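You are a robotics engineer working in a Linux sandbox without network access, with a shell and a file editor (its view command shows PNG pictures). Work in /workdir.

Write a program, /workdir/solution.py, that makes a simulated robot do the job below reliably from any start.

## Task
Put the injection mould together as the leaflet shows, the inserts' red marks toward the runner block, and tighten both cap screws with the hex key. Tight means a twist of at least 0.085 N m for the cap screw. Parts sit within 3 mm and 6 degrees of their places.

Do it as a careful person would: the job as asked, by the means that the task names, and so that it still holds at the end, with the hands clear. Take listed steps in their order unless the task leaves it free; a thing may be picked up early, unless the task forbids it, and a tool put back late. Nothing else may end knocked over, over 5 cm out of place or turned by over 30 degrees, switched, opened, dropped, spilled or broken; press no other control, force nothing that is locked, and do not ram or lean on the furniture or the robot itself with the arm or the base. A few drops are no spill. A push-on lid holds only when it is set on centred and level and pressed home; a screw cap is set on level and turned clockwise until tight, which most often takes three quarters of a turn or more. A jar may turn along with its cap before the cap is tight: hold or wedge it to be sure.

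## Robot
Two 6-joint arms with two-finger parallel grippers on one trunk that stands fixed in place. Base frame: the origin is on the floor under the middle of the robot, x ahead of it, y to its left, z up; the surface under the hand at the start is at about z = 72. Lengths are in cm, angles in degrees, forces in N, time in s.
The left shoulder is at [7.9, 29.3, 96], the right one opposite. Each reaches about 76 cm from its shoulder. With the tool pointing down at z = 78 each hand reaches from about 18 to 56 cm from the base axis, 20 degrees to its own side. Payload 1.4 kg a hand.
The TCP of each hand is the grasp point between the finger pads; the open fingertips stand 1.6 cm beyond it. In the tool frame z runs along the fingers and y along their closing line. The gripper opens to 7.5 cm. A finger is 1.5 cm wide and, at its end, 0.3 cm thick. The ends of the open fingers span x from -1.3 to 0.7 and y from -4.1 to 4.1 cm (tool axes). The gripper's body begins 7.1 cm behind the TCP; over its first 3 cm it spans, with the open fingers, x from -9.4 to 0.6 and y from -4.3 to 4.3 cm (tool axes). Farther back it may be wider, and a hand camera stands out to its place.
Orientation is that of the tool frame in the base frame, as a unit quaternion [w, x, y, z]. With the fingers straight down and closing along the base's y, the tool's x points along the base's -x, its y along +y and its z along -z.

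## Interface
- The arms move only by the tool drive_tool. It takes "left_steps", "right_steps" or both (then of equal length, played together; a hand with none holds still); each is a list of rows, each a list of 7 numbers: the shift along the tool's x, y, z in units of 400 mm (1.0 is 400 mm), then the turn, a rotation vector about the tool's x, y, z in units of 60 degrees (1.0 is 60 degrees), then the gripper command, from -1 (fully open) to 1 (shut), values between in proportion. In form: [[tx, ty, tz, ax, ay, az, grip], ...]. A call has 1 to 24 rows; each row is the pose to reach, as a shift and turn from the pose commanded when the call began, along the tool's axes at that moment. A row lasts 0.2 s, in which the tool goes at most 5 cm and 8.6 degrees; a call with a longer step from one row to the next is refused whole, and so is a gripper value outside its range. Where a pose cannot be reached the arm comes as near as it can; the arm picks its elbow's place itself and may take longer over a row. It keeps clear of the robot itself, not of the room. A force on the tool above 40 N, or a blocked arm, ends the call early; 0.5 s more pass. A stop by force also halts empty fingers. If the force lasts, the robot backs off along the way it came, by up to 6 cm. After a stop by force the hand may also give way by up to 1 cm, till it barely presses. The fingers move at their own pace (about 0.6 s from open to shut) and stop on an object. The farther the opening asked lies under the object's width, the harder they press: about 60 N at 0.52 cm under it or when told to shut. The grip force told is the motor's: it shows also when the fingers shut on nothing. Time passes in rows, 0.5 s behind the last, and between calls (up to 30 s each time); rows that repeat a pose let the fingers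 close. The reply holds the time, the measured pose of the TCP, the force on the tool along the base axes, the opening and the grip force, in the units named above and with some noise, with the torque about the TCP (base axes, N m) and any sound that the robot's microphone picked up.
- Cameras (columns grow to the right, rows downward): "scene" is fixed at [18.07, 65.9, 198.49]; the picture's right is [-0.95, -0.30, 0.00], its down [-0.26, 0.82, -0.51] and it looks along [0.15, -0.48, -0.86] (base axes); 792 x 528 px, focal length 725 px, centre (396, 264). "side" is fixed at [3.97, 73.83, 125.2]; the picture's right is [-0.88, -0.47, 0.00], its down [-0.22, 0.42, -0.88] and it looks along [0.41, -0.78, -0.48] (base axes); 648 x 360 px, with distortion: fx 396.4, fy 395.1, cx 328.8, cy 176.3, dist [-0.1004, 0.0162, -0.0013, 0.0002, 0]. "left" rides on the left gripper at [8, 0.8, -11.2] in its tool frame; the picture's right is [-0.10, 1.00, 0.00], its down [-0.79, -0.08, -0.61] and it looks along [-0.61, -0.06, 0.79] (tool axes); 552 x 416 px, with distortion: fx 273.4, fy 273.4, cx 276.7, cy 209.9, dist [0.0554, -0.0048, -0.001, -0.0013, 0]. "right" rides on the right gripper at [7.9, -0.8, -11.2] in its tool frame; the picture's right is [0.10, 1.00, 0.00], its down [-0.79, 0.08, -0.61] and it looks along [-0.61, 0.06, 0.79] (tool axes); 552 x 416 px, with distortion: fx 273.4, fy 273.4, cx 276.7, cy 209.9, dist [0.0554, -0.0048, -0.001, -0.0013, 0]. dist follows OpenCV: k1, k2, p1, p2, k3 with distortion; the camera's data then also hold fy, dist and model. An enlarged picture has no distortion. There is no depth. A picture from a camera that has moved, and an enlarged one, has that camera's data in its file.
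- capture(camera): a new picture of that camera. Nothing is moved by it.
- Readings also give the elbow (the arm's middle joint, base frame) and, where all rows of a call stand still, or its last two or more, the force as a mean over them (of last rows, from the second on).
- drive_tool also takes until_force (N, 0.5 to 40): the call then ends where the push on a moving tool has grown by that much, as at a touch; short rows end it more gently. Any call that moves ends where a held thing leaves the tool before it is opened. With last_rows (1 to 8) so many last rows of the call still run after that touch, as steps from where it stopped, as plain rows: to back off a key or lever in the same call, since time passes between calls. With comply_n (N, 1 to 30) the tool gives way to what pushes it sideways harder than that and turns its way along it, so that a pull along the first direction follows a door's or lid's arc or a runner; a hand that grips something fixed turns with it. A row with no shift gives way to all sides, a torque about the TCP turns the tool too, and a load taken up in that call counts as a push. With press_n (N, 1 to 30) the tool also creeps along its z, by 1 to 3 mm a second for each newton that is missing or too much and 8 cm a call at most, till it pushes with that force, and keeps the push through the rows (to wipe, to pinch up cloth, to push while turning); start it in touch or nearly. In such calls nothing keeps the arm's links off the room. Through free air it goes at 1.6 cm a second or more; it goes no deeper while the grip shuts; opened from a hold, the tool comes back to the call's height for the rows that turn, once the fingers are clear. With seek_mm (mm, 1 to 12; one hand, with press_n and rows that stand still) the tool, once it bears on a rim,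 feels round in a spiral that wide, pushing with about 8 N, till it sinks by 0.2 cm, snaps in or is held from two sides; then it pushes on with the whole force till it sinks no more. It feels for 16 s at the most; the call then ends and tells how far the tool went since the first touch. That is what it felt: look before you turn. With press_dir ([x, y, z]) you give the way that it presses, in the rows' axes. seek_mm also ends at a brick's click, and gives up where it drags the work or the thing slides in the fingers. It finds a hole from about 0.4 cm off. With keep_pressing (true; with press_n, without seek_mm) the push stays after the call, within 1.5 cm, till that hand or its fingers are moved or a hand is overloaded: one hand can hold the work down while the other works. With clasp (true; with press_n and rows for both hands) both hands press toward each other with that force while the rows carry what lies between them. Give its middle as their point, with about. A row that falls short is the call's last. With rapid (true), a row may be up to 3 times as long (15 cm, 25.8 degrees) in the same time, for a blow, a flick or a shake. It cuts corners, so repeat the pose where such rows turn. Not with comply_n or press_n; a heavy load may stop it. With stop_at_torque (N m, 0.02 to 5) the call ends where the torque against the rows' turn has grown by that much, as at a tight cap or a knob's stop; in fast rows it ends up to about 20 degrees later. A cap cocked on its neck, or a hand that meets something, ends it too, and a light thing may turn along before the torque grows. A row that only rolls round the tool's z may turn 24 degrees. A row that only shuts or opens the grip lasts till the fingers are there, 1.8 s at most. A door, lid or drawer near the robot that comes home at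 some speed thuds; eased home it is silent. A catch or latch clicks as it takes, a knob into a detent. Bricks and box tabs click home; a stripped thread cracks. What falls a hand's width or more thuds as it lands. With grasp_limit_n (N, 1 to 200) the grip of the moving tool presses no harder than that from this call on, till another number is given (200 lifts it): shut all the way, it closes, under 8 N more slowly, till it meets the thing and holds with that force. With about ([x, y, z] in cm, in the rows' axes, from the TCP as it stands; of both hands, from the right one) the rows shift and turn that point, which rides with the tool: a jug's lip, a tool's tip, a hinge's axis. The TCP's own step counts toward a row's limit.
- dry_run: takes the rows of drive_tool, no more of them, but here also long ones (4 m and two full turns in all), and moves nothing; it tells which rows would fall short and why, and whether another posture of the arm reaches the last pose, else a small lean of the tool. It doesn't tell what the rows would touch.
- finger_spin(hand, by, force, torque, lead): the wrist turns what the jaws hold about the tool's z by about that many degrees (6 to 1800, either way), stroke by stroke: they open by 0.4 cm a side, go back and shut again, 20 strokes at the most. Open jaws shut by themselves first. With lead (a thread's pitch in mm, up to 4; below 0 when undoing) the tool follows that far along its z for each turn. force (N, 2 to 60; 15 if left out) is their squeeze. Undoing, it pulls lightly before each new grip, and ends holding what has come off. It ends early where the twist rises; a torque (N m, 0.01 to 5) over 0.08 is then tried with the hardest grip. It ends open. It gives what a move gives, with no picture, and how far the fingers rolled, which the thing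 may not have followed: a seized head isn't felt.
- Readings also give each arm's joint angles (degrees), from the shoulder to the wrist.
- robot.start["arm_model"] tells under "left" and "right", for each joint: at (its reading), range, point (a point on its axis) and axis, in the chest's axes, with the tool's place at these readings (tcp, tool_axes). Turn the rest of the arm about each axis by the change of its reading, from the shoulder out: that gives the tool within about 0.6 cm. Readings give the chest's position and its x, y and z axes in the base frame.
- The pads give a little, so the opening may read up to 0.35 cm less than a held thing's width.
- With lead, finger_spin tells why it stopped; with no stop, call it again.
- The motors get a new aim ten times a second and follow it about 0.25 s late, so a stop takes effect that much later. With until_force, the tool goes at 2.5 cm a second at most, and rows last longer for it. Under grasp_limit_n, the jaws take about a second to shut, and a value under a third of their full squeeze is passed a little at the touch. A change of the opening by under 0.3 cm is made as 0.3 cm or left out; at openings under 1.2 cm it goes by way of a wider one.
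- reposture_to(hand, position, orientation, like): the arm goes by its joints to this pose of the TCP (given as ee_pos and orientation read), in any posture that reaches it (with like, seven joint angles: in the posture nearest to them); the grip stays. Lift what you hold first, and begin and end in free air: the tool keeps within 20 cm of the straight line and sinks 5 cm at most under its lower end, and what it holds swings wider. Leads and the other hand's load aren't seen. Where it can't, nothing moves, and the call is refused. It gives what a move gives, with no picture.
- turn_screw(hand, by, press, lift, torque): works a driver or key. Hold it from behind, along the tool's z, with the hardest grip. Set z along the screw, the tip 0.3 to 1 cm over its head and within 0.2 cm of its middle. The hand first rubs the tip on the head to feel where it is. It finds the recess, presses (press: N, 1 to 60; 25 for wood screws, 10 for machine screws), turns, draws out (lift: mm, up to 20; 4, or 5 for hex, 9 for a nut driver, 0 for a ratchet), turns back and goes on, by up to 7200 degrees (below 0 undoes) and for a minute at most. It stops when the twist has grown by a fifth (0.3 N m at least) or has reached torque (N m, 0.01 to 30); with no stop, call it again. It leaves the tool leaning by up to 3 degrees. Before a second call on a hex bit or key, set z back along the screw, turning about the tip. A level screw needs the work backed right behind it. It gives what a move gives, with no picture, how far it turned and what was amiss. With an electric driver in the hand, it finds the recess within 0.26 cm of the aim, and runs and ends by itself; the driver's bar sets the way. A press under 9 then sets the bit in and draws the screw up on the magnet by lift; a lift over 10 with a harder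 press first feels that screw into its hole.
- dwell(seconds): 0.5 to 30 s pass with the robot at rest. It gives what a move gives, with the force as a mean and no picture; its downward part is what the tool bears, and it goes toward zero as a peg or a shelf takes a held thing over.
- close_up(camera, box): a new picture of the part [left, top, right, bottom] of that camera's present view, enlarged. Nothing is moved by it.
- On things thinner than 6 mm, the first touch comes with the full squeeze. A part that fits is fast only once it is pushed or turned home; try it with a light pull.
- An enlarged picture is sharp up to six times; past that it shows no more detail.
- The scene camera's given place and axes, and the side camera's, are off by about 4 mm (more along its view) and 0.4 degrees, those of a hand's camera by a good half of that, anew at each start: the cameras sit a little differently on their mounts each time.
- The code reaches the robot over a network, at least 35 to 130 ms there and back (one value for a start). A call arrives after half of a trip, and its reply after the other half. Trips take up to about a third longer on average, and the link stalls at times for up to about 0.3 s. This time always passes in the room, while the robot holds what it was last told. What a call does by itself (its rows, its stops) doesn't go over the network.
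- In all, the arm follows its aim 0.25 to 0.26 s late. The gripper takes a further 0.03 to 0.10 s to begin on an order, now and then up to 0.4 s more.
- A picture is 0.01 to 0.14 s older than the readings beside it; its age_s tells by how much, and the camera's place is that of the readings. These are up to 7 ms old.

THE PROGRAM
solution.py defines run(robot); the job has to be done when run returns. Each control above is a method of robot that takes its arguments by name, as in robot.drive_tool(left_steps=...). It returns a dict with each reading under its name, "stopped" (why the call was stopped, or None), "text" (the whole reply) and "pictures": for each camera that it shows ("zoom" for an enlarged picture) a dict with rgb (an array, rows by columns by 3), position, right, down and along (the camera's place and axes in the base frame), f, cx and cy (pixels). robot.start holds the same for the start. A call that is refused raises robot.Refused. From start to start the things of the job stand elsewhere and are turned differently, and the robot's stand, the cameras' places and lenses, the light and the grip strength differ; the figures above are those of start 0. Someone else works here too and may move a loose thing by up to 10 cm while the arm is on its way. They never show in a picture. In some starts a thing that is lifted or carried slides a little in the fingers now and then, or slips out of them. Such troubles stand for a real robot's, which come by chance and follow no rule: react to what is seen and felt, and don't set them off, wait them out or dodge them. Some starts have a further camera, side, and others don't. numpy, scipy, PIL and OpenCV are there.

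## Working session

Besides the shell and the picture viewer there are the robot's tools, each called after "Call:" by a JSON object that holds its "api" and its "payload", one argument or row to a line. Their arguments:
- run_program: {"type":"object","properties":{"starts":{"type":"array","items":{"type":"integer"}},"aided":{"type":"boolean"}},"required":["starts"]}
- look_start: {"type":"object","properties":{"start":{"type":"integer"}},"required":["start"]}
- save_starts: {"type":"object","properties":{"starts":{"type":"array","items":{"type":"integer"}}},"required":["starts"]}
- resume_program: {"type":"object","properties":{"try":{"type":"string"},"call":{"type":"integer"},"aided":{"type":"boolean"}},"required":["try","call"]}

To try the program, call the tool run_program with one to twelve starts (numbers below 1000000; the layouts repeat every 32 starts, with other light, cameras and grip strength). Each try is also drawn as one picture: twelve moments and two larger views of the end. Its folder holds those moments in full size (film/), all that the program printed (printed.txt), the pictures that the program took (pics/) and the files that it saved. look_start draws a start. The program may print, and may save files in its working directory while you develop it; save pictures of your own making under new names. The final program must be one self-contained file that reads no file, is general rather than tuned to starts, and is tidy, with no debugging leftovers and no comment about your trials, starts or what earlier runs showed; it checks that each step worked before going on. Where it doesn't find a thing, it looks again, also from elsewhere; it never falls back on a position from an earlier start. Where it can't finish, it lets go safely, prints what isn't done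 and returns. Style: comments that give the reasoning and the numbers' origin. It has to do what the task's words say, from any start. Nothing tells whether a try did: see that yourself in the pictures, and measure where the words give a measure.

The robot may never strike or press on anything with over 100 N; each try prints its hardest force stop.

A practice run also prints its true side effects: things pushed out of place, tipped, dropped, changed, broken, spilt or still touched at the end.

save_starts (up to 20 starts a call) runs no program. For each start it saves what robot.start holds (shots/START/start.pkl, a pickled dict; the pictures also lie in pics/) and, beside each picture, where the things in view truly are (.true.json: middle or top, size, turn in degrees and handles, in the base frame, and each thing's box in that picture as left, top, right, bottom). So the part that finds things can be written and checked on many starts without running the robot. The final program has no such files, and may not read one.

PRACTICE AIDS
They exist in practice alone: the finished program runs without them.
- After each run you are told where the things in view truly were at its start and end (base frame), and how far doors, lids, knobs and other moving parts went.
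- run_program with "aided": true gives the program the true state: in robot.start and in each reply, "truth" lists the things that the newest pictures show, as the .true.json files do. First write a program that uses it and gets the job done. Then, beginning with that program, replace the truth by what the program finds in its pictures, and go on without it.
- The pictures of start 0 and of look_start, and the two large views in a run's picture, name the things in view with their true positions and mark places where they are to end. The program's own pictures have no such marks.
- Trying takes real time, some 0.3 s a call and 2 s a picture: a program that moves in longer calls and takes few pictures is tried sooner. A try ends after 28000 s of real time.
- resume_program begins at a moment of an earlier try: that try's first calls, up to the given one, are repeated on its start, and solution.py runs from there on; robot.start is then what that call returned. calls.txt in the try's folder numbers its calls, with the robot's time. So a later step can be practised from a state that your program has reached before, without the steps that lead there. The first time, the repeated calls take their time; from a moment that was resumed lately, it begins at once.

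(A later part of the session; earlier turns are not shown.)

```bash
cd /workdir; wc -l src/*.py; cat src/00_head.py src/10_geometry.py src/20_shapes.py src/25_kinds.py
```

```text
    13 src/00_head.py
   226 src/10_geometry.py
   160 src/20_shapes.py
   141 src/25_kinds.py
   236 src/30_vision.py
   286 src/40_arm.py
    91 src/45_room.py
   110 src/47_plan.py
   111 src/50_bench.py
   368 src/55_finding.py
   245 src/60_handling.py
   164 src/65_screws.py
   194 src/70_job.py
  2345 total
"""Puts the injection mould together and tightens its two cap screws."""
import functools
import itertools
from contextlib import suppress

import cv2
import numpy as np
from scipy.spatial import ConvexHull
from scipy.spatial.transform import Rotation


class Setback(Exception):
    """A step didn't work out; it can be tried again from what is then seen."""
# ---------------------------------------------------------------- geometry
# Lengths are in cm and angles in degrees. A pose is a 4 x 4 matrix; a twist
# is a shift and a rotation vector, six numbers.

RAD = np.pi / 180
X, Y, Z = np.eye(3)
DOWN = np.diag([-1.0, 1.0, -1.0])   # fingers down, camera toward the robot


def norm(v):
    return float(np.linalg.norm(v))


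def unit(v):
    v = np.asarray(v, float)
    return v / (np.linalg.norm(v, axis=-1, keepdims=True) + 1e-12)


def rot(vector):
    return cv2.Rodrigues(np.asarray(vector, float) * RAD)[0]


def rotvec(R):
    skew = np.array([R[2, 1] - R[1, 2], R[0, 2] - R[2, 0], R[1, 0] - R[0, 1]]) / 2
    angle = np.arctan2(norm(skew), (np.trace(R) - 1) / 2)
    return unit(skew) * angle / RAD if angle < 3 else Rotation.from_matrix(R).as_rotvec() / RAD


def pose(R=None, p=(0, 0, 0)):
    T = np.eye(4)
    T[:3, 3] = p
    if R is not None:
        T[:3, :3] = R
    return T


def shift(*p):
    return pose(None, p if len(p) == 3 else p[0])


def turn(vector):
    return pose(rot(vector))


def inv(T):
    return pose(T[:3, :3].T, -T[:3, :3].T @ T[:3, 3])


def at(T, points):
    return np.asarray(points, float) @ T[:3, :3].T + T[:3, 3]


def from_twist(v):
    return pose(rot(v[3:]), v[:3])


def twist(T):
    return np.r_[T[:3, 3], rotvec(T[:3, :3])]


def carried(covariance, T):
    """The covariance of a twist in one frame, in another frame in which that one lies at T."""
    A = np.kron(np.eye(2), T[:3, :3])
    A[:3, 3:] = np.cross(T[:3, 3], T[:3, :3].T).T * RAD
    return A @ covariance @ A.T


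def spread(*sigmas):
    return np.diag(np.array(sigmas, float) ** 2)


def angle_between(a, b):
    return float(np.arctan2(norm(np.cross(a, b)), np.dot(a, b)) / RAD)


def swing(a, b):
    """The least rotation that takes direction a to direction b."""
    axis = np.cross(a, b)
    if norm(axis) < 1e-9:
        axis = np.cross(a, X if abs(a[0]) < 0.9 else Y)
    return rot(unit(axis) * angle_between(a, b))


def turn_about(point, R):
    return pose(R, point - R @ point)


def heading(v):
    return float(np.arctan2(v[1], v[0]) / RAD)


def wrap(angle, period=360):
    return (angle + period / 2) % period - period / 2


def weights(*sigmas):
    return np.diag(1 / np.array(sigmas, float) ** 2)


def circle(radius, z=0.0, centre=(0, 0), n=12):
    a = np.arange(n) * 2 * np.pi / n
    return np.c_[centre[0] + radius * np.cos(a), centre[1] + radius * np.sin(a), np.full(n, z)]


class Solid:
    """A convex body, kept as its faces (outward normal, offset) and a ball that holds it."""

    def __init__(self, corners):
        self.corners = np.asarray(corners, float)
        self.faces = np.unique(ConvexHull(self.corners).equations.round(5), axis=0)
        self.centre = (self.corners.min(0) + self.corners.max(0)) / 2
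        self.radius = np.linalg.norm(self.corners - self.centre, axis=1).max()

    def clearance(self, points):
        """Distance of each point from the body (too small off its edges), below 0 inside."""
        return (points @ self.faces[:, :3].T + self.faces[:, 3]).max(-1)

    def hides(self, points, eye, margin):
        a = points @ self.faces[:, :3].T + self.faces[:, 3] - margin
        b = self.faces[:, :3] @ eye + self.faces[:, 3] - margin
        t = a / np.where(np.abs(a - b) < 1e-9, 1e-9, a - b)
        enter = np.where((a > 0) & (b <= 0), t, 0).max(1)
        leave = np.where((a <= 0) & (b > 0), t, 1).min(1)
        return (enter < leave) & ~((a > 0) & (b > 0)).any(1)


def box(x, y, z):
    return Solid(list(itertools.product(x, y, z)))


class Crowd:
    """Many solids at their poses, for measuring many points' distances from them at once."""

    def __init__(self, placed):
        faces = [solid.faces @ inv(T) for solid, T in placed]
        self.firsts = np.cumsum([0] + [len(f) for f in faces[:-1]])
        self.faces = np.concatenate(faces).astype(np.float32)

    def clearance(self, points):
        beyond = self.faces[:, :3] @ points.T.astype(np.float32) + self.faces[:, 3:]
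        return np.maximum.reduceat(beyond, self.firsts).min(0)


class Shape:
    """What a camera can see of a thing: sample points along its edges, the sides
    of its round parts, and the solids that hide other things or are in a hand's way.

    An edge point has a tangent, an outward direction, and a shade: 1 where the
    inner side is known to be the darker, -1 the lighter, 0 where light decides.
    """

    def __init__(self, black=False):
        self.black = black     # such a thing shows only its outline against the background
        self.polished = False  # such a one mirrors what it stands on
        self.edges = np.zeros((0, 11))
        self.rods = []
        self.solids = []

    def add(self, points, tangents, outward, shade, step):
        n = len(points)
        self.edges = np.r_[self.edges, np.c_[points, np.broadcast_to(tangents, (n, 3)),
                                             np.broadcast_to(outward, (n, 3)),
                                             np.full(n, shade), np.full(n, step)]]
        return self

    def line(self, a, b, outward, shade=0):
        a, b = np.asarray(a, float), np.asarray(b, float)
        n = max(2, int(norm(b - a) / 0.07))
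        points = a + np.outer((np.arange(n) + 1) / (n + 1), b - a)
        return self.add(points, unit(b - a), outward, shade, norm(b - a) / n)

    def outline(self, corners, shade=0):
        corners = np.asarray(corners, float)
        for a, b in zip(corners, np.roll(corners, -1, 0)):
            away, along = (a + b) / 2 - corners.mean(0), unit(b - a)
            self.line(a, b, unit(away - along * (away @ along)), shade)
        return self

    def rectangle(self, x, y, z, shade=0):
        return self.outline([(x[0], y[0], z), (x[1], y[0], z), (x[1], y[1], z), (x[0], y[1], z)], shade)

    def rim(self, radius, z, centre=(0, 0), shade=1):
        """With a radius below 0, outward is toward the centre."""
        n = int(np.clip(abs(radius) * 110, 24, 120))
        outward = circle(1.0, n=n)
        return self.add(circle(radius, z, centre, n), np.cross(Z, outward), outward, shade, 2 * np.pi * abs(radius) / n)

    def block(self, x, y, z, foot=True, solid=True, shade=0):
        self.rectangle(x, y, z[1], shade)
        if foot:
            self.rectangle(x, y, z[0])
        for a, b in itertools.product(x, y):
            self.line((a, b, z[0]), (a, b, z[1]), unit([a - np.mean(x), b - np.mean(y), 0]))
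        if solid:
            self.solids.append(box(x, y, z))
        return self

    def rod(self, radius, a, b, shade=0, solid=True):
        a, b = np.asarray(a, float), np.asarray(b, float)
        self.rods.append((radius, a, b, shade))
        if solid:
            section = circle(radius) @ swing(Z, unit(b - a)).T
            self.solids.append(Solid(np.r_[section + a, section + b]))
        return self

    def seen_from(self, eye):
        """All edge points, with the outlines that the round parts show to this eye."""
        sides = Shape()
        for radius, a, b, shade in self.rods:
            axis = unit(b - a)
            toward = eye - a - axis * ((eye - a) @ axis)
            c = radius / max(norm(toward), radius * 1.01)
            for side in (-1, 1):
                outward = c * unit(toward) + side * np.sqrt(1 - c * c) * np.cross(axis, unit(toward))
                sides.line(a + radius * outward, b + radius * outward, outward, shade)
        return np.r_[self.edges, sides.edges]


class Body:
    """A shape at a pose. It hides what lies behind it or within the margin of its outline."""

    def __init__(self, shape, T, margin=0.08):
        self.shape, self.T, self.margin = shape, T, margin
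        self.seen = 0          # edge points that were in view in the last fit
        self.length = 0.0      # of the edges that they stand for
        self.match = 0.0       # the share of them that lay on an edge of the picture
# ---------------------------------------------------------------- the things
# The station's frame has its origin on the mat under the middle of the bolster, y along
# the bolster (to the robot's left) and z up. Sizes were measured in enlarged pictures.
# A part's own frame has its origin in the middle of the face that goes down in the mould.

TABLE = -0.8                 # the mat is this thick
MAT_X, MAT_Y = (-16.0, 16.9), (-43.0, 43.0)
BOLSTER_TOP, POCKET_FLOOR, INSERT_TOP, PLATE_TOP = 2.8, 1.6, 4.0, 5.4
PILLAR_HOLES = [(x, y) for x in (1.6, -1.6) for y in (-9.0, 9.0)]
CORE_HOLES = [(x, y) for x in (0.85, -0.85) for y in (-4.3, 4.3)]
SCREW_HOLES = [(0.0, -7.0), (0.0, 7.0)]
PIN_RACK_HOLES = [(2.0, 25.1 + 3.6 * k) for k in range(5)]
PILLAR_RACK_HOLES = [(9.5, 25.5 + 4.5 * k) for k in range(4)]
SCREW_RACK_HOLES = [(-7.5, -22.17), (-7.5, -26.0)]
PIN_RACK_TOP, PILLAR_RACK_TOP, SCREW_RACK_TOP = 1.4, 2.18, 2.56
SCREW_LENGTH, RECESS_DEPTH = 3.7, 0.4
SCREW_START, SCREW_HOME = 2.7, 2.29     # the height of a screw's tip on the thread's beginning, and run down
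HOLE_FLOOR = 0.4             # of the holes in the racks and in the bolster


def span(half, middle=0.0):
    return middle - half, middle + half


def mat_shape():
    shape = Shape().block(MAT_X, MAT_Y, (TABLE, 0), foot=False)
    shape.solids.append(box(span(60), span(90), (TABLE - 5, TABLE)))
    return shape


def leaflet_shape():
    """The foot of the leaflet, in strips. Its pictures of the parts are not to be taken for parts."""
    shape = Shape()
    shape.solids = [Solid([(x, y + across, z) for across in (0, 13) for x, z in ((22.5, -1), (27, 9), (30, -1))])
                    for y in range(-27, 25, 13)]
    return shape


def racks_shape():
    shape = Shape()
    for x, y, top in [((0.7, 3.3), (23.3, 41.3), PIN_RACK_TOP), ((8.0, 11.0), (23.5, 41.0), PILLAR_RACK_TOP),
                      ((-9.1, -5.9), (-32.7, -20.36), SCREW_RACK_TOP),
                      ((-1.65, 3.55), (-34.52, -32.52), 1.32), ((-1.65, 0.73), (-27.0, -26.0), 1.32)]:
        shape.block(x, y, (0, top), foot=False, shade=-1)
    for centre in PIN_RACK_HOLES:
        shape.rim(0.455, PIN_RACK_TOP, centre)
    for centre in SCREW_RACK_HOLES:
        shape.rim(0.35, SCREW_RACK_TOP, centre)
    return shape


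def bolster_shape():
    shape = Shape().block(span(4.5), span(11.5), (0, BOLSTER_TOP), foot=False, solid=False)
    for centre in PILLAR_HOLES:
        shape.rim(0.615, BOLSTER_TOP, centre)
    for centre in SCREW_HOLES:
        shape.rim(0.3, BOLSTER_TOP, centre)
    for y in (span(2.14, -3.6), span(1.14), span(2.14, 3.6)):
        shape.rectangle(span(2.14), y, BOLSTER_TOP)
    shape.rim(0.415, POCKET_FLOOR)
    # The floor, and the walls round and between the pockets.
    shape.solids += [box(span(4.5), span(11.5), (0, POCKET_FLOOR))]
    for side in (-1, 1):
        for x, y in [((2.14 * side, 4.5 * side), span(11.5)), (span(2.14), (5.74 * side, 11.5 * side)),
                     (span(2.14), (1.14 * side, 1.46 * side))]:
            shape.solids.append(box(x, y, (POCKET_FLOOR, BOLSTER_TOP)))
    return shape


def pin_shape(radius, length, chamfer):
    shape = Shape().rod(radius, (0, 0, chamfer), (0, 0, length - chamfer))
    for z, inward in ((0, chamfer), (length, -chamfer)):
        shape.rim(radius - chamfer, z, shade=0).rim(radius, z + inward, shade=0)
    return shape


def insert_shape():
    """The red marks lie on the side toward -x."""
    shape = Shape().block(span(2.1), span(2.1), (0.11, 2.4))
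    for side in (-1, 1):
        shape.rim(0.42, 2.2, (0.7, 0.85 * side), shade=0)
        shape.rectangle((-2.08, -1.71), (0.4 * side, 1.6 * side), 2.42)
    shape.solids = [box(span(2.1), span(2.1), (0, 2.2)), box((-2.1, -1.7), span(2.1), (0, 2.4))]
    return shape


def runner_shape():
    shape = Shape().block(span(1.1), span(2.1), (0.08, 2.4))
    shape.solids = [box(span(1.1), span(2.1), (0, 2.4))]
    for x, y in itertools.product((-1, 1), span(0.23)):      # the groove across its top
        shape.line((0.45 * x, y, 2.4), (1.1 * x, y, 2.4), Y).line((1.1 * x, y, 2.4), (1.1 * x, y, 2.2), Y)
        shape.line((1.1 * x, y, 2.2), (1.1 * x, 0, 2.2), Z)
    return shape.rim(0.46, 2.4).rim(0.46, 0)


def plate_shape():
    shape = Shape().block(span(2.8), span(10.5), (0, 1.4))
    for radius, centres in ((0.65, PILLAR_HOLES), (0.475, CORE_HOLES), (0.335, SCREW_HOLES), (0.615, [(0, 0)])):
        for centre in centres:
            shape.rim(radius, 1.4, centre, shade=0)
    return shape


def screw_shape():
    shape = Shape(black=True).rod(0.293, (0, 0, 0.1), (0, 0, 3.1), 1).rod(0.486, (0, 0, 3.1), (0, 0, 3.69), 1)
    return shape.rim(0.22, 0.02).rim(0.29, 0.11).rim(0.486, 3.1).rim(0.48, 3.7)


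def bush_shape():
    shape = Shape().rod(0.6, (0, 0, 0.1), (0, 0, 1.4)).rod(1.3, (0, 0, 1.4), (0, 0, 2.68))
    for radius, z in ((0.5, 0), (1.3, 1.4), (1.3, 2.68), (1.18, 2.8), (0.67, 2.8)):
        shape.rim(radius, z, shade=0)
    return shape


def ring_shape():
    shape = Shape(black=True).rod(2.4, (0, 0, 0), (0, 0, 1.1), 1, solid=False)
    for radius, z in itertools.product((2.4, -1.33), (0, 1.1)):
        shape.rim(radius, z)
    inner, outer = circle(1.36), circle(2.4)
    for k in range(12):
        wedge = np.r_[inner[[k - 1, k]], outer[[k - 1, k]]]
        shape.solids.append(Solid(np.r_[wedge, wedge + 1.1 * Z]))
    return shape


KEY_LENGTH, KEY_ARM = 9.26, 3.34      # to the middle of the bend, from either end


def key_shape():
    """The long arm stands on the origin; the short one points along +x."""
    shape = Shape(black=True).rod(0.27, (0, 0, 0), (0, 0, KEY_LENGTH - 0.7))
    shape.rod(0.27, (0.7, 0, KEY_LENGTH), (KEY_ARM, 0, KEY_LENGTH)).rim(0.27, 0, shade=0)
    section = circle(0.27, n=6)[:, [2, 1, 0]] + (KEY_ARM, 0, KEY_LENGTH)
    shape.outline(section).solids.append(box((-0.2, 0.7), span(0.25), (KEY_LENGTH - 0.7, KEY_LENGTH + 0.2)))
    return shape


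# One finger in the tool's axes: (x, z) round its face, and its thickness there.
FINGER_TIP = [(0.6, 1.6, 0.3), (-0.5, 1.6, 0.3), (-1.4, 0.7, 0.45), (-2.66, -1.13, 0.77), (0.6, -1.13, 0.77)]
FINGER_ROOT = [(0.6, -1.13, 0.77), (-2.66, -1.13, 0.77), (-5.1, -3.5, 1.75), (-7, -4.5, 2.2), (0.6, -6.1, 2.9), (-7, -6.1, 2.4)]


@functools.lru_cache(None)
def hand_shape(opening):
    """The fingers at an opening, and the gripper's body as far as the hand's camera sees it."""
    shape = Shape()
    for side in (-1, 1):
        def point(x, z, thickness=0.0):
            return x, side * (opening / 2 + thickness), z
        for piece in (FINGER_TIP, FINGER_ROOT):
            shape.solids.append(Solid([point(*p) for p in piece] + [point(*p[:2]) for p in piece]))
        outer = [point(0.58, 1.4, 0.33), point(0.6, -1.13, 0.77), point(0.6, -3.5, 1.75)]
        inner = [point(0.4, 1.61), point(-0.5, 1.61), point(-1.39, 0.7), point(-3.05, -1.7)]
        for points, outward in ((outer, side * Y), (inner, -side * Y)):
                shape.line(a, b, outward, 1)
        shape.line(point(0.58, 1.6, 0.03), point(0.58, 1.6, 0.2), Z, 1)
    shape.solids += [box((-9.4, 0.9), span(5.5), (-10, -5.3))]
    return shape
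# ---------------------------------------------------------------- how each kind is held and laid down

class Grasp:
    """A tool pose G in a part's frame: the point `pad` of the tool meets the part's axis at
    `height`. A lean above 0 lowers the gripper's body, one below 0 its camera. Cost weighs
    the grasp in a plan, and `mould` is what is added for fitting the part with it."""

    def __init__(self, width, height, pad=(0, 0, 1.1), yaw=0, lean=0, cost=0.0, mould=None, about=np.eye(4)):
        self.G = about @ pose(rot(yaw * Z) @ rot(lean * Y) @ DOWN, height * Z) @ inv(shift(pad))
        self.width, self.cost = width, cost
        self.mould = (lean / 14) ** 2 if mould is None else mould


NEVER = 1e3


class Kind:
    """Turns are the moves that leave the part as it was; rests the ways in which it can be laid
    down, and falls further ones in which it may be found; homes its places in the racks. Drop is
    how far over its seat it is let go, where the fingers can't follow it all the way."""

    def __init__(self, name, shape, turns, grasps, weight, rests=(np.eye(4),), falls=(), homes=(), drop=0.0):
        self.name, self.shape, self.grasps, self.weight, self.rests, self.homes = name, shape, grasps, weight, rests, homes
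        self.turns, self.drop = np.array(turns), drop
        self.round = len(turns) > 4
        corners = np.concatenate([s.corners for s in shape.solids])
        self.middle = (corners.min(0) + corners.max(0)) / 2
        self.radius = np.linalg.norm(corners - self.middle, axis=1).max()
        self.skin = np.concatenate([np.linspace(a, b, int(norm(b - a) / 0.3) + 2) for s in shape.solids
                                    for a, b in s.corners[ConvexHull(s.corners).simplices[:, :2]]])
        self.points = np.r_[corners[::1 + len(corners) // 50], shape.edges[::30, :3], self.skin[::1 + len(self.skin) // 23]]
        self.lies, self.fallen = self.turned(rests), self.turned(falls)
        self.ups = np.concatenate([(rest @ self.turns)[:, 2, :3] for rest in (*rests, *falls)])

    def turned(self, rests):
        """Every way of lying so on a level top, in turns that move no point by over 0.45 cm."""
        lies = []
        for rest in rests:
            alike = np.isclose((rest @ self.turns)[:, 2, :3], rest[2, :3], atol=0.01).all(1).sum()
            count = 1 if alike > 4 else max(int(14 * self.radius), 30) // alike
            lies += [turn(360 / alike * k / count * Z) @ rest for k in range(count)]
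        return np.reshape(lies, (-1, 4, 4))


def about_axis(count):
    return [turn(360 * k / count * Z) for k in range(count)]


def lying(radius, length, slope=0.0):
    """A rod laid down, its foot toward +x."""
    return shift(0, 0, radius) @ turn((slope - 90) * Y) @ shift(0, 0, -length / 2)


def rod_grasps(radius, middle, top, yaw=0):
    """For a rod that lies: the fingers' lowest corner reaches to 0.1 cm over the table. The hand can lean
    50 degrees toward the camera's side before it meets the table. Taken so at its top, the rod can be
    stood up by leaning the hand the other way for the rest of the quarter turn."""
    grasps = []
    for way, slant in itertools.product((1, -1), (-50, -42, -35, -18, 0, 18, 35)):
        lean, down = slant + 90 * way, (-np.sin(slant * RAD), np.cos(slant * RAD))
        corner = 0.6 if slant < 0 else -0.5
        x = (corner - (radius - 0.1) * down[0]) * min(1.0, abs(slant) / 50)
        pad = x, 0, 1.6 - (radius - 0.1 - (corner - x) * down[0]) / down[1]
        stands = 0 < lean < 60
        grasps.append(Grasp(2 * radius, top if stands else middle, pad, yaw, lean, mould=4 + abs(lean - 48) / 8 if stands else NEVER))
    return grasps


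def pin_kind(name, radius, length, chamfer, depth, weight, holes=()):
    """Depth is how far the fingers reach down a pin that stands."""
    standing = [Grasp(2 * radius, length - depth + 0.5, lean=lean) for lean in (0, 12, 25, -15, -30, -45)]
    flip = turn_about(length / 2 * Z, rot(180 * Y))
    return Kind(name, pin_shape(radius, length, chamfer), about_axis(24) + [flip @ S for S in about_axis(24)],
                standing + rod_grasps(radius, length / 2, length - 0.45), weight,
                [np.eye(4), lying(radius, length)], homes=[shift(*hole, HOLE_FLOOR) for hole in holes])


def block_grasps(*size):
    """Across each pair of faces and from all round, the pads 0.7 cm from the middle toward the
    hand: so the fingertips stay clear of the table, and of the bolster when the block is home."""
    grasps = []
    for R, lean in itertools.product([rot(90 * k * Z) for k in range(4)] + [rot(90 * X), rot(-90 * X)], range(-180, 180, 15)):
        toward = R @ rot(lean * Y) @ Z
        pad = np.minimum(np.array(size) / 2 - 0.5, 0.7) * np.clip(toward / 0.7, -1, 1) ** 3 + size[2] / 2 * Z
        grasps.append(Grasp(np.abs(R[:, 1]) @ size, 0, lean=lean, mould=(lean / 10) ** 2, about=pose(R, pad)))
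    return grasps


def on_sides(half, axis):
    return [shift(0, 0, half) @ turn(90 * way * axis) @ shift(0, 0, -1.2) for way in (1, -1)]


def upside_down(height):
    return shift(0, 0, height) @ turn(180 * Y)


LEANS = (0, 15, -15, -28, -40, -46, -51)
# Weights (N) are those of steel, brass and copper of these sizes; the plate's is from the sag that it causes.
BRASS = pin_kind("brass sprue pin", 0.4, 3.4, 0.1, 1.0, 0.15, PIN_RACK_HOLES)
CORE = pin_kind("core pin", 0.4, 2.6, 0.1, 0.9, 0.1)
PILLAR = pin_kind("guide pillar", 0.6, 5.6, 0.15, 1.8, 0.5, PILLAR_RACK_HOLES)
PILLAR.shape.polished = True
RUNNER = Kind("runner block", runner_shape(), about_axis(2), block_grasps(2.2, 4.2, 2.4), 1.8,
              [np.eye(4), on_sides(1.1, Y)[0]], [upside_down(2.4), on_sides(2.1, X)[0]])
INSERT = Kind("cavity insert", insert_shape(), about_axis(1), block_grasps(4.2, 4.2, 2.4), 3.2,
              [np.eye(4), *on_sides(2.1, Y)], [upside_down(2.4), *on_sides(2.1, X)])
PLATE = Kind("mould plate", plate_shape(), about_axis(2),
             [Grasp(5.6, 0.75 + abs(lean) / 200, yaw=90, lean=lean) for lean in LEANS], 4.3)
SCREW = Kind("cap screw", screw_shape(), about_axis(24),
             rod_grasps(0.5, 3.4, 3.4) + [Grasp(1.0, 3.4, (0, 0, 1.35), lean=lean) for lean in (0, 15, -15)], 0.1,
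             [lying(0.39, 3.7, 4.8)], drop=0.6)
BUSH = Kind("sprue bush", bush_shape(), about_axis(24), [Grasp(2.6, 2.2, lean=lean) for lean in LEANS], 0.6,
            homes=[shift(-7.5, -30.5, SCREW_RACK_TOP - 1.4)])
RING = Kind("locating ring", ring_shape(), about_axis(24),
            [Grasp(4.8, 0.7 + abs(lean) / 200, lean=lean) for lean in LEANS], 1.0)
KEY_HOME = pose(np.array([X, Z, -Y]).T, (-0.67, -24.23, 1.57))
KEY = Kind("hex key", key_shape(), about_axis(1), rod_grasps(0.27, 5.8, 5.8, 90), 0.25,
           [lying(0.27, KEY_LENGTH) @ turn(90 * way * Z) for way in (1, -1)], homes=[KEY_HOME])
# For work the key is taken on its rests with the hand leaning 32 degrees, and stood up by leaning it 58 degrees
# the other way. Rolled 15 degrees toward the robot, the hand reaches far rests, and its body still clears the mat.
WORKING_GRASP = Grasp(0.55, 4.7, (0, 0, 1.2), yaw=-75, lean=-58)
PARTS = [BRASS, RUNNER] + [INSERT] * 2 + [CORE] * 4 + [PILLAR] * 4 + [PLATE] + [SCREW] * 2 + [BUSH, RING, KEY]


class Part(Body):
    """T is None while it isn't known where the part is; doubt is T's covariance."""

    def __init__(self, kind, T=None):
        super().__init__(kind.shape, T)
        self.kind, self.doubt = kind, spread(0.1, 0.1, 0.05, 1, 1, 1)
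        self.fitted = self.lost = False
        self.only_view = None      # the one picture that it was found in, where that leaves its pose in doubt

    def middle(self):
        return at(self.T, self.kind.middle)

    def points(self):
        return at(self.T, self.kind.points)

    def has_fallen(self):
        return bool(((self.kind.fallen @ self.kind.turns[:, None])[..., 2, :3] @ self.T[2, :3] > 0.8).any())
```

```bash
cd /workdir; cat src/30_vision.py
```

```text
# ---------------------------------------------------------------- fitting shapes to a picture

class View:
    """A picture with its lens and the camera's pose T (x right, y down, z along the view)."""

    def __init__(self, picture, T=None):
        self.rgb = np.ascontiguousarray(picture["rgb"])
        self.height, self.width = self.rgb.shape[:2]
        self.f = np.array([picture["f"], picture.get("fy", picture["f"])], float)
        self.centre = np.array([picture["cx"], picture["cy"]], float) - 0.5   # to pixel indices
        self.dist = np.array(picture.get("dist", [0] * 5), float)
        self.T = given_pose(picture) if T is None else T
        self.smooth = cv2.GaussianBlur(self.rgb.astype(np.float32), (0, 0), 0.7)
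        grey = self.rgb[::2].mean(2, dtype=np.float32)
        self.grain = 0.3 + 0.6 * float(np.median(np.abs(grey[:, 2:] - grey[:, :-2])))
        self.hiders = []       # bodies that ride with the camera, posed in its axes

    def pixels(self, local):
        x, y = (local[:, :2] / np.maximum(local[:, 2:], 0.5)).T
        k1, k2, p1, p2, _ = self.dist
        r2 = x * x + y * y
        gain = 1 + np.minimum(r2, 3) * (k1 + k2 * np.minimum(r2, 3))
        return np.c_[x * gain + 2 * p1 * x * y + p2 * (r2 + 2 * x * x),
                     y * gain + p1 * (r2 + 2 * y * y) + 2 * p2 * x * y] * self.f + self.centre

    def project(self, points):
        return self.pixels(at(inv(self.T), np.atleast_2d(points)))

    def inside(self, uv, border=0):
        return ((uv > border) & (uv < np.array([self.width, self.height]) - 1 - border)).all(-1)

    def rays(self, uv):
        K = np.array([[self.f[0], 0, self.centre[0]], [0, self.f[1], self.centre[1]], [0, 0, 1]])
        flat = cv2.undistortPoints(np.asarray(uv, float).reshape(-1, 1, 2), K, self.dist).reshape(-1, 2)
        return unit(np.c_[flat, np.ones(len(flat))] @ self.T[:3, :3].T)

    def on_level(self, uv, z):
        """Where the rays through these pixels meet the level z."""
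        rays = self.rays(uv)
        return self.T[:3, 3] + rays * ((z - self.T[2, 3]) / np.minimum(rays[:, 2], -0.02))[:, None]

    def scale(self, point):
        """Pixels per cm at a point."""
        return self.f[0] / max(at(inv(self.T), point)[2], 1.0)

    def hidden(self, points, bodies, own=None):
        """Which points are hidden behind bodies, or behind what rides with the camera."""
        hidden = np.zeros(len(points), bool)
        placed = [(b, b.T) for b in bodies] + [(b, self.T @ b.T) for b in self.hiders]
        rays = unit(points - self.T[:3, 3])
        for body, T in placed:
            margin = -0.025 if body is own else body.margin
            back = inv(T)
            for solid in body.shape.solids:
                centre = at(T, solid.centre) - self.T[:3, 3]
                near = ~hidden & (centre @ centre - (rays @ centre) ** 2 < (solid.radius + abs(margin)) ** 2)
                if near.any():
                    hidden[near] = solid.hides(at(back, points[near]), at(back, self.T[:3, 3]), margin)
        return hidden

    def sample(self, uv, image=None):
        uv = uv.astype(np.float32)
        return cv2.remap(self.smooth if image is None else image, uv[..., 0], uv[..., 1],
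                         cv2.INTER_LINEAR, borderMode=cv2.BORDER_REPLICATE)


def given_pose(picture):
    axes = np.array([picture["right"], picture["down"], picture["along"]], float).T
    u, _, vt = np.linalg.svd(axes)
    return pose(u @ vt, picture["position"])


class Outline:
    """The edge points of one body that a view shows, some four pixels apart."""

    def __init__(self, view, body, others, most=450):
        self.view, self.body, self.swell = view, body, 0.0
        self.edges = body.shape.seen_from(at(inv(body.T), view.T[:3, 3]))
        self.locate()
        keep = view.inside(self.uv, 3) & (self.local[:, 2] > 1)
        self.spacing = spacing = max(4.0, self.length[keep].sum() / (1.5 * most))
        travelled = np.floor(np.cumsum(np.where(keep, np.minimum(self.length, spacing), 0)) / spacing)
        keep &= np.diff(travelled, prepend=-1) > 0
        self.edges = self.edges[keep]
        if len(self.edges):
            self.edges = self.edges[~view.hidden(at(body.T, self.edges[:, :3]), [body] + others, body)]
        self.locate()
        if len(self.edges) and body.shape.black:
            behind = view.T[:3, 3] + 100 * view.rays(self.uv + self.normal * (1 + 0.03 * view.scale(body.T[:3, 3])))
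            self.edges = self.edges[~view.hidden(behind, [body], body)]
            self.locate()

    def locate(self):
        view, E = self.view, self.edges
        self.T = inv(view.T) @ self.body.T
        self.local = at(self.T, E[:, :3])
        self.uv = view.pixels(self.local)
        along = (view.pixels(self.local + 0.01 * E[:, 3:6] @ self.T[:3, :3].T) - self.uv) * 100
        out = view.pixels(self.local + 0.01 * E[:, 6:9] @ self.T[:3, :3].T) - self.uv
        self.length = np.linalg.norm(along, axis=1) * E[:, 10]
        self.along = unit(along)
        self.normal = np.c_[self.along[:, 1], -self.along[:, 0]]
        self.normal *= np.where((self.normal * out).sum(1) < 0, -1, 1)[:, None]
        self.origin, self.direction = self.uv, self.normal

    def search(self, reach):
        """Finds the picture's edges across each point, to a fraction of a pixel."""
        self.locate()
        steps = np.arange(-reach - 2, reach + 3)
        grid = self.uv[:, None] + steps[:, None] * self.normal[:, None]
        profile = sum(self.view.sample(grid + k * self.along[:, None]) for k in (-1.3, 0, 1.3)) / 3
        slope = (profile[:, 2:] - profile[:, :-2]) / 2
        size = np.sqrt((slope ** 2).mean(2))
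        left, mid, right = size[:, :-2], size[:, 1:-1], size[:, 2:]
        self.offsets = steps[2:-2] + 0.5 * (left - right) / np.minimum(left - 2 * mid + right, -1e-6)
        # Shadows and reflections change slowly; a true edge stands out of the grain
        # and is a few per cent of the brightness at least.
        floor = 0.8 * self.view.grain + 0.012 * profile[:, 2:-2].mean(2)
        self.strength = np.where((mid >= left) & (mid > right), np.clip(1 - floor / (mid + 1e-6), 0, 1), 0)
        self.strength *= np.where(slope[:, 1:-1, 1] * self.edges[:, 9:10] < -0.6 * mid, 0.1, 1)

    def residuals(self, width):
        """Distance (pixels) of each point to its likeliest edge, and the trust in it."""
        self.T = inv(self.view.T) @ self.body.T
        self.local = at(self.T, self.edges[:, :3])
        moved = ((self.view.pixels(self.local) - self.origin) * self.direction).sum(1)
        gaps = self.offsets - moved[:, None] - self.swell
        trust = self.strength / (1 + (gaps / width) ** 2) ** 2
        best = (np.arange(len(gaps)), trust.argmax(1))
        return gaps[best], trust[best]

    def judge(self):
        """Marks the points that lie on an edge. A polished thing that stands shows none against
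        the green mat, except at its top; those points are left out."""
        gaps, trust = self.residuals(3.0)
        good = (np.abs(gaps) < 1.3) & (trust > 0.25)
        red, green, blue = self.view.sample((self.uv + 3 * self.normal)[None])[0].T
        heights = at(self.body.T, self.edges[:, :3])[:, 2]
        keep = good | (heights > heights.max() - 1.3) | (green < 0.54 * (red + blue)) | (not self.body.shape.polished)
        self.edges, self.good = self.edges[keep], good[keep]
        self.locate()

    def slopes(self):
        """How a twist of the camera, and one of the body, moves each point across its edge."""
        x, y, z = self.local.T
        nx, ny = (self.direction * self.view.f).T
        g = np.c_[nx / z, ny / z, -(nx * x + ny * y) / z ** 2]
        own = g @ self.T[:3, :3]
        return -np.c_[g, np.cross(self.local, g) * RAD], np.c_[own, np.cross(self.edges[:, :3], own) * RAD]


def edge_response(view, level):
    """The picture's slopes at 1 / level of its size, each cut to a length of about one."""
    small = cv2.resize(view.smooth, None, fx=1 / level, fy=1 / level, interpolation=cv2.INTER_AREA)
    small = cv2.GaussianBlur(np.log(small + 25), (0, 0), 0.8)
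    gx, gy = (cv2.Sobel(small, cv2.CV_32F, *d, scale=1 / 8) for d in ((1, 0), (0, 1)))
    channel = (gx * gx + gy * gy).argmax(2)[..., None]
    g = np.dstack([np.take_along_axis(d, channel, 2) for d in (gx, gy)])
    return g / (np.linalg.norm(g, axis=2, keepdims=True) + 0.03)


def best_shift(view, outlines, reach, response=None):
    """The shift in the picture, up to reach pixels, that lays the outlines best on
    its edges, and the mean response there."""
    level = int(np.clip(round(reach / 12), 1, 4))
    response = edge_response(view, level) if response is None else response
    every = max(1, sum(len(o.uv) for o in outlines) // 250)
    uv, normal, shade = (np.concatenate(v)[::every] for v in zip(*[(o.uv, o.normal, o.edges[:, 9]) for o in outlines]))
    if len(uv) < 6:
        return np.zeros(2), 0.0
    n = int(reach / level) + 1
    padded = np.pad(response, ((n + 1, n + 1), (n + 1, n + 1), (0, 0)))
    total = np.zeros((2 * n + 1, 2 * n + 1), np.float32)
    for (u, v), direction, sign in zip(np.round((uv + 0.5) / level + 0.5).astype(int), normal.astype(np.float32), shade):
        across = padded[v:v + 2 * n + 1, u:u + 2 * n + 1] @ direction
        total += (np.abs(across) if sign == 0 else np.maximum(across * sign, 0)) ** 2
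    grid = np.arange(-n, n + 1)
    v, u = np.unravel_index((total * (1 - 0.12 * np.add.outer(grid ** 2, grid ** 2) / n ** 2)).argmax(), total.shape)
    return np.array([u - n, v - n], float) * level, float(total[v, u]) / len(uv)


def fit(views, bodies, mover, expected, tie, others=(), reach=8):
    """Moves the mover (the one view, or the one body) till the bodies' edges lie on the pictures'.
    Tie is the inverse covariance of its expected pose; others only hide things. Returns what
    the pictures alone say of that pose, as an inverse covariance."""
    for distance in [d for d in (reach, reach // 2) if d > 4] + [4, 3]:
        if distance in (reach, 4):
            outlines = [Outline(v, b, [o for o in list(bodies) + list(others) if o is not b]) for v in views for b in bodies]
            outlines = [o for o in outlines if len(o.edges)]
        for outline in outlines:
            outline.search(distance)
        for width in np.geomspace(0.7 * distance, max(0.8, 0.25 * distance), 4):
            H, g = np.zeros((6, 6)), -tie @ twist(inv(expected) @ mover.T)
            for outline in outlines:
                gaps, trust = outline.residuals(width)
                J = outline.slopes()[0 if mover is outline.view else 1]
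                # Neighbours along an edge err together: each counts as a pixel off.
                trust = trust / max(1.0, 0.5 * width) ** 2
                # Light and a shape's small errors move all its edges outward or inward alike. That is taken
                # out, or a pin that looks 0.1 mm too thick would seem 2 mm too near.
                share = trust / (trust.sum() + (0.25 + 0.006 * outline.view.scale(outline.body.T[:3, 3])) ** -2)
                gaps = gaps + outline.swell
                outline.swell = share @ gaps
                trusted = (J - share @ J).T * trust
                H += trusted @ J
                g += trusted @ gaps
            mover.T = mover.T @ from_twist(np.linalg.solve(H + tie, g))
    for body in bodies:
        body.seen, body.match, body.length = 0, 0.0, 0.0
    for outline in outlines:
        outline.judge()
        outline.body.seen, outline.body.match = len(outline.good), float(outline.good.mean())
        outline.body.length = len(outline.good) * outline.spacing / outline.view.scale(outline.body.T[:3, 3])
    for view in views:
        view.outlines = [o for o in outlines if o.view is view]
    return H


def align(view, bodies, covariance, others, camera=False):
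    """Fits the camera (with camera=True) to bodies of known place, or else the one body
    given, from a guess that is uncertain by this covariance. Returns the number of edge
    points that found their edge, their share, and what the picture tells of the camera."""
    mover = view if camera else bodies[0]
    outlines = [Outline(view, b, [o for o in bodies + others if o is not b]) for b in bodies]
    outlines = [o for o in outlines if len(o.edges)]
    if sum(len(o.edges) for o in outlines) < 10:
        return 0, 0.0, None
    J = np.concatenate([o.slopes()[0 if camera else 1] for o in outlines])
    reach = 4 + 2.5 * np.sqrt(((J @ covariance) * J).sum(1).max())     # pixels, two and a half sigmas
    expected, tie = mover.T, np.linalg.inv(covariance)
    if reach > 10:
        gaps = np.concatenate([o.normal for o in outlines]) @ best_shift(view, outlines, min(reach, 140))[0]
        mover.T = expected @ from_twist(np.linalg.solve(J.T @ J / 20 + tie, J.T @ gaps / 20))
    information = fit([view], bodies, mover, expected, tie, others, int(min(reach, 14)))
    good = sum(b.seen * b.match for b in bodies)
    return good, good / max(1, sum(b.seen for b in bodies)), information
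```

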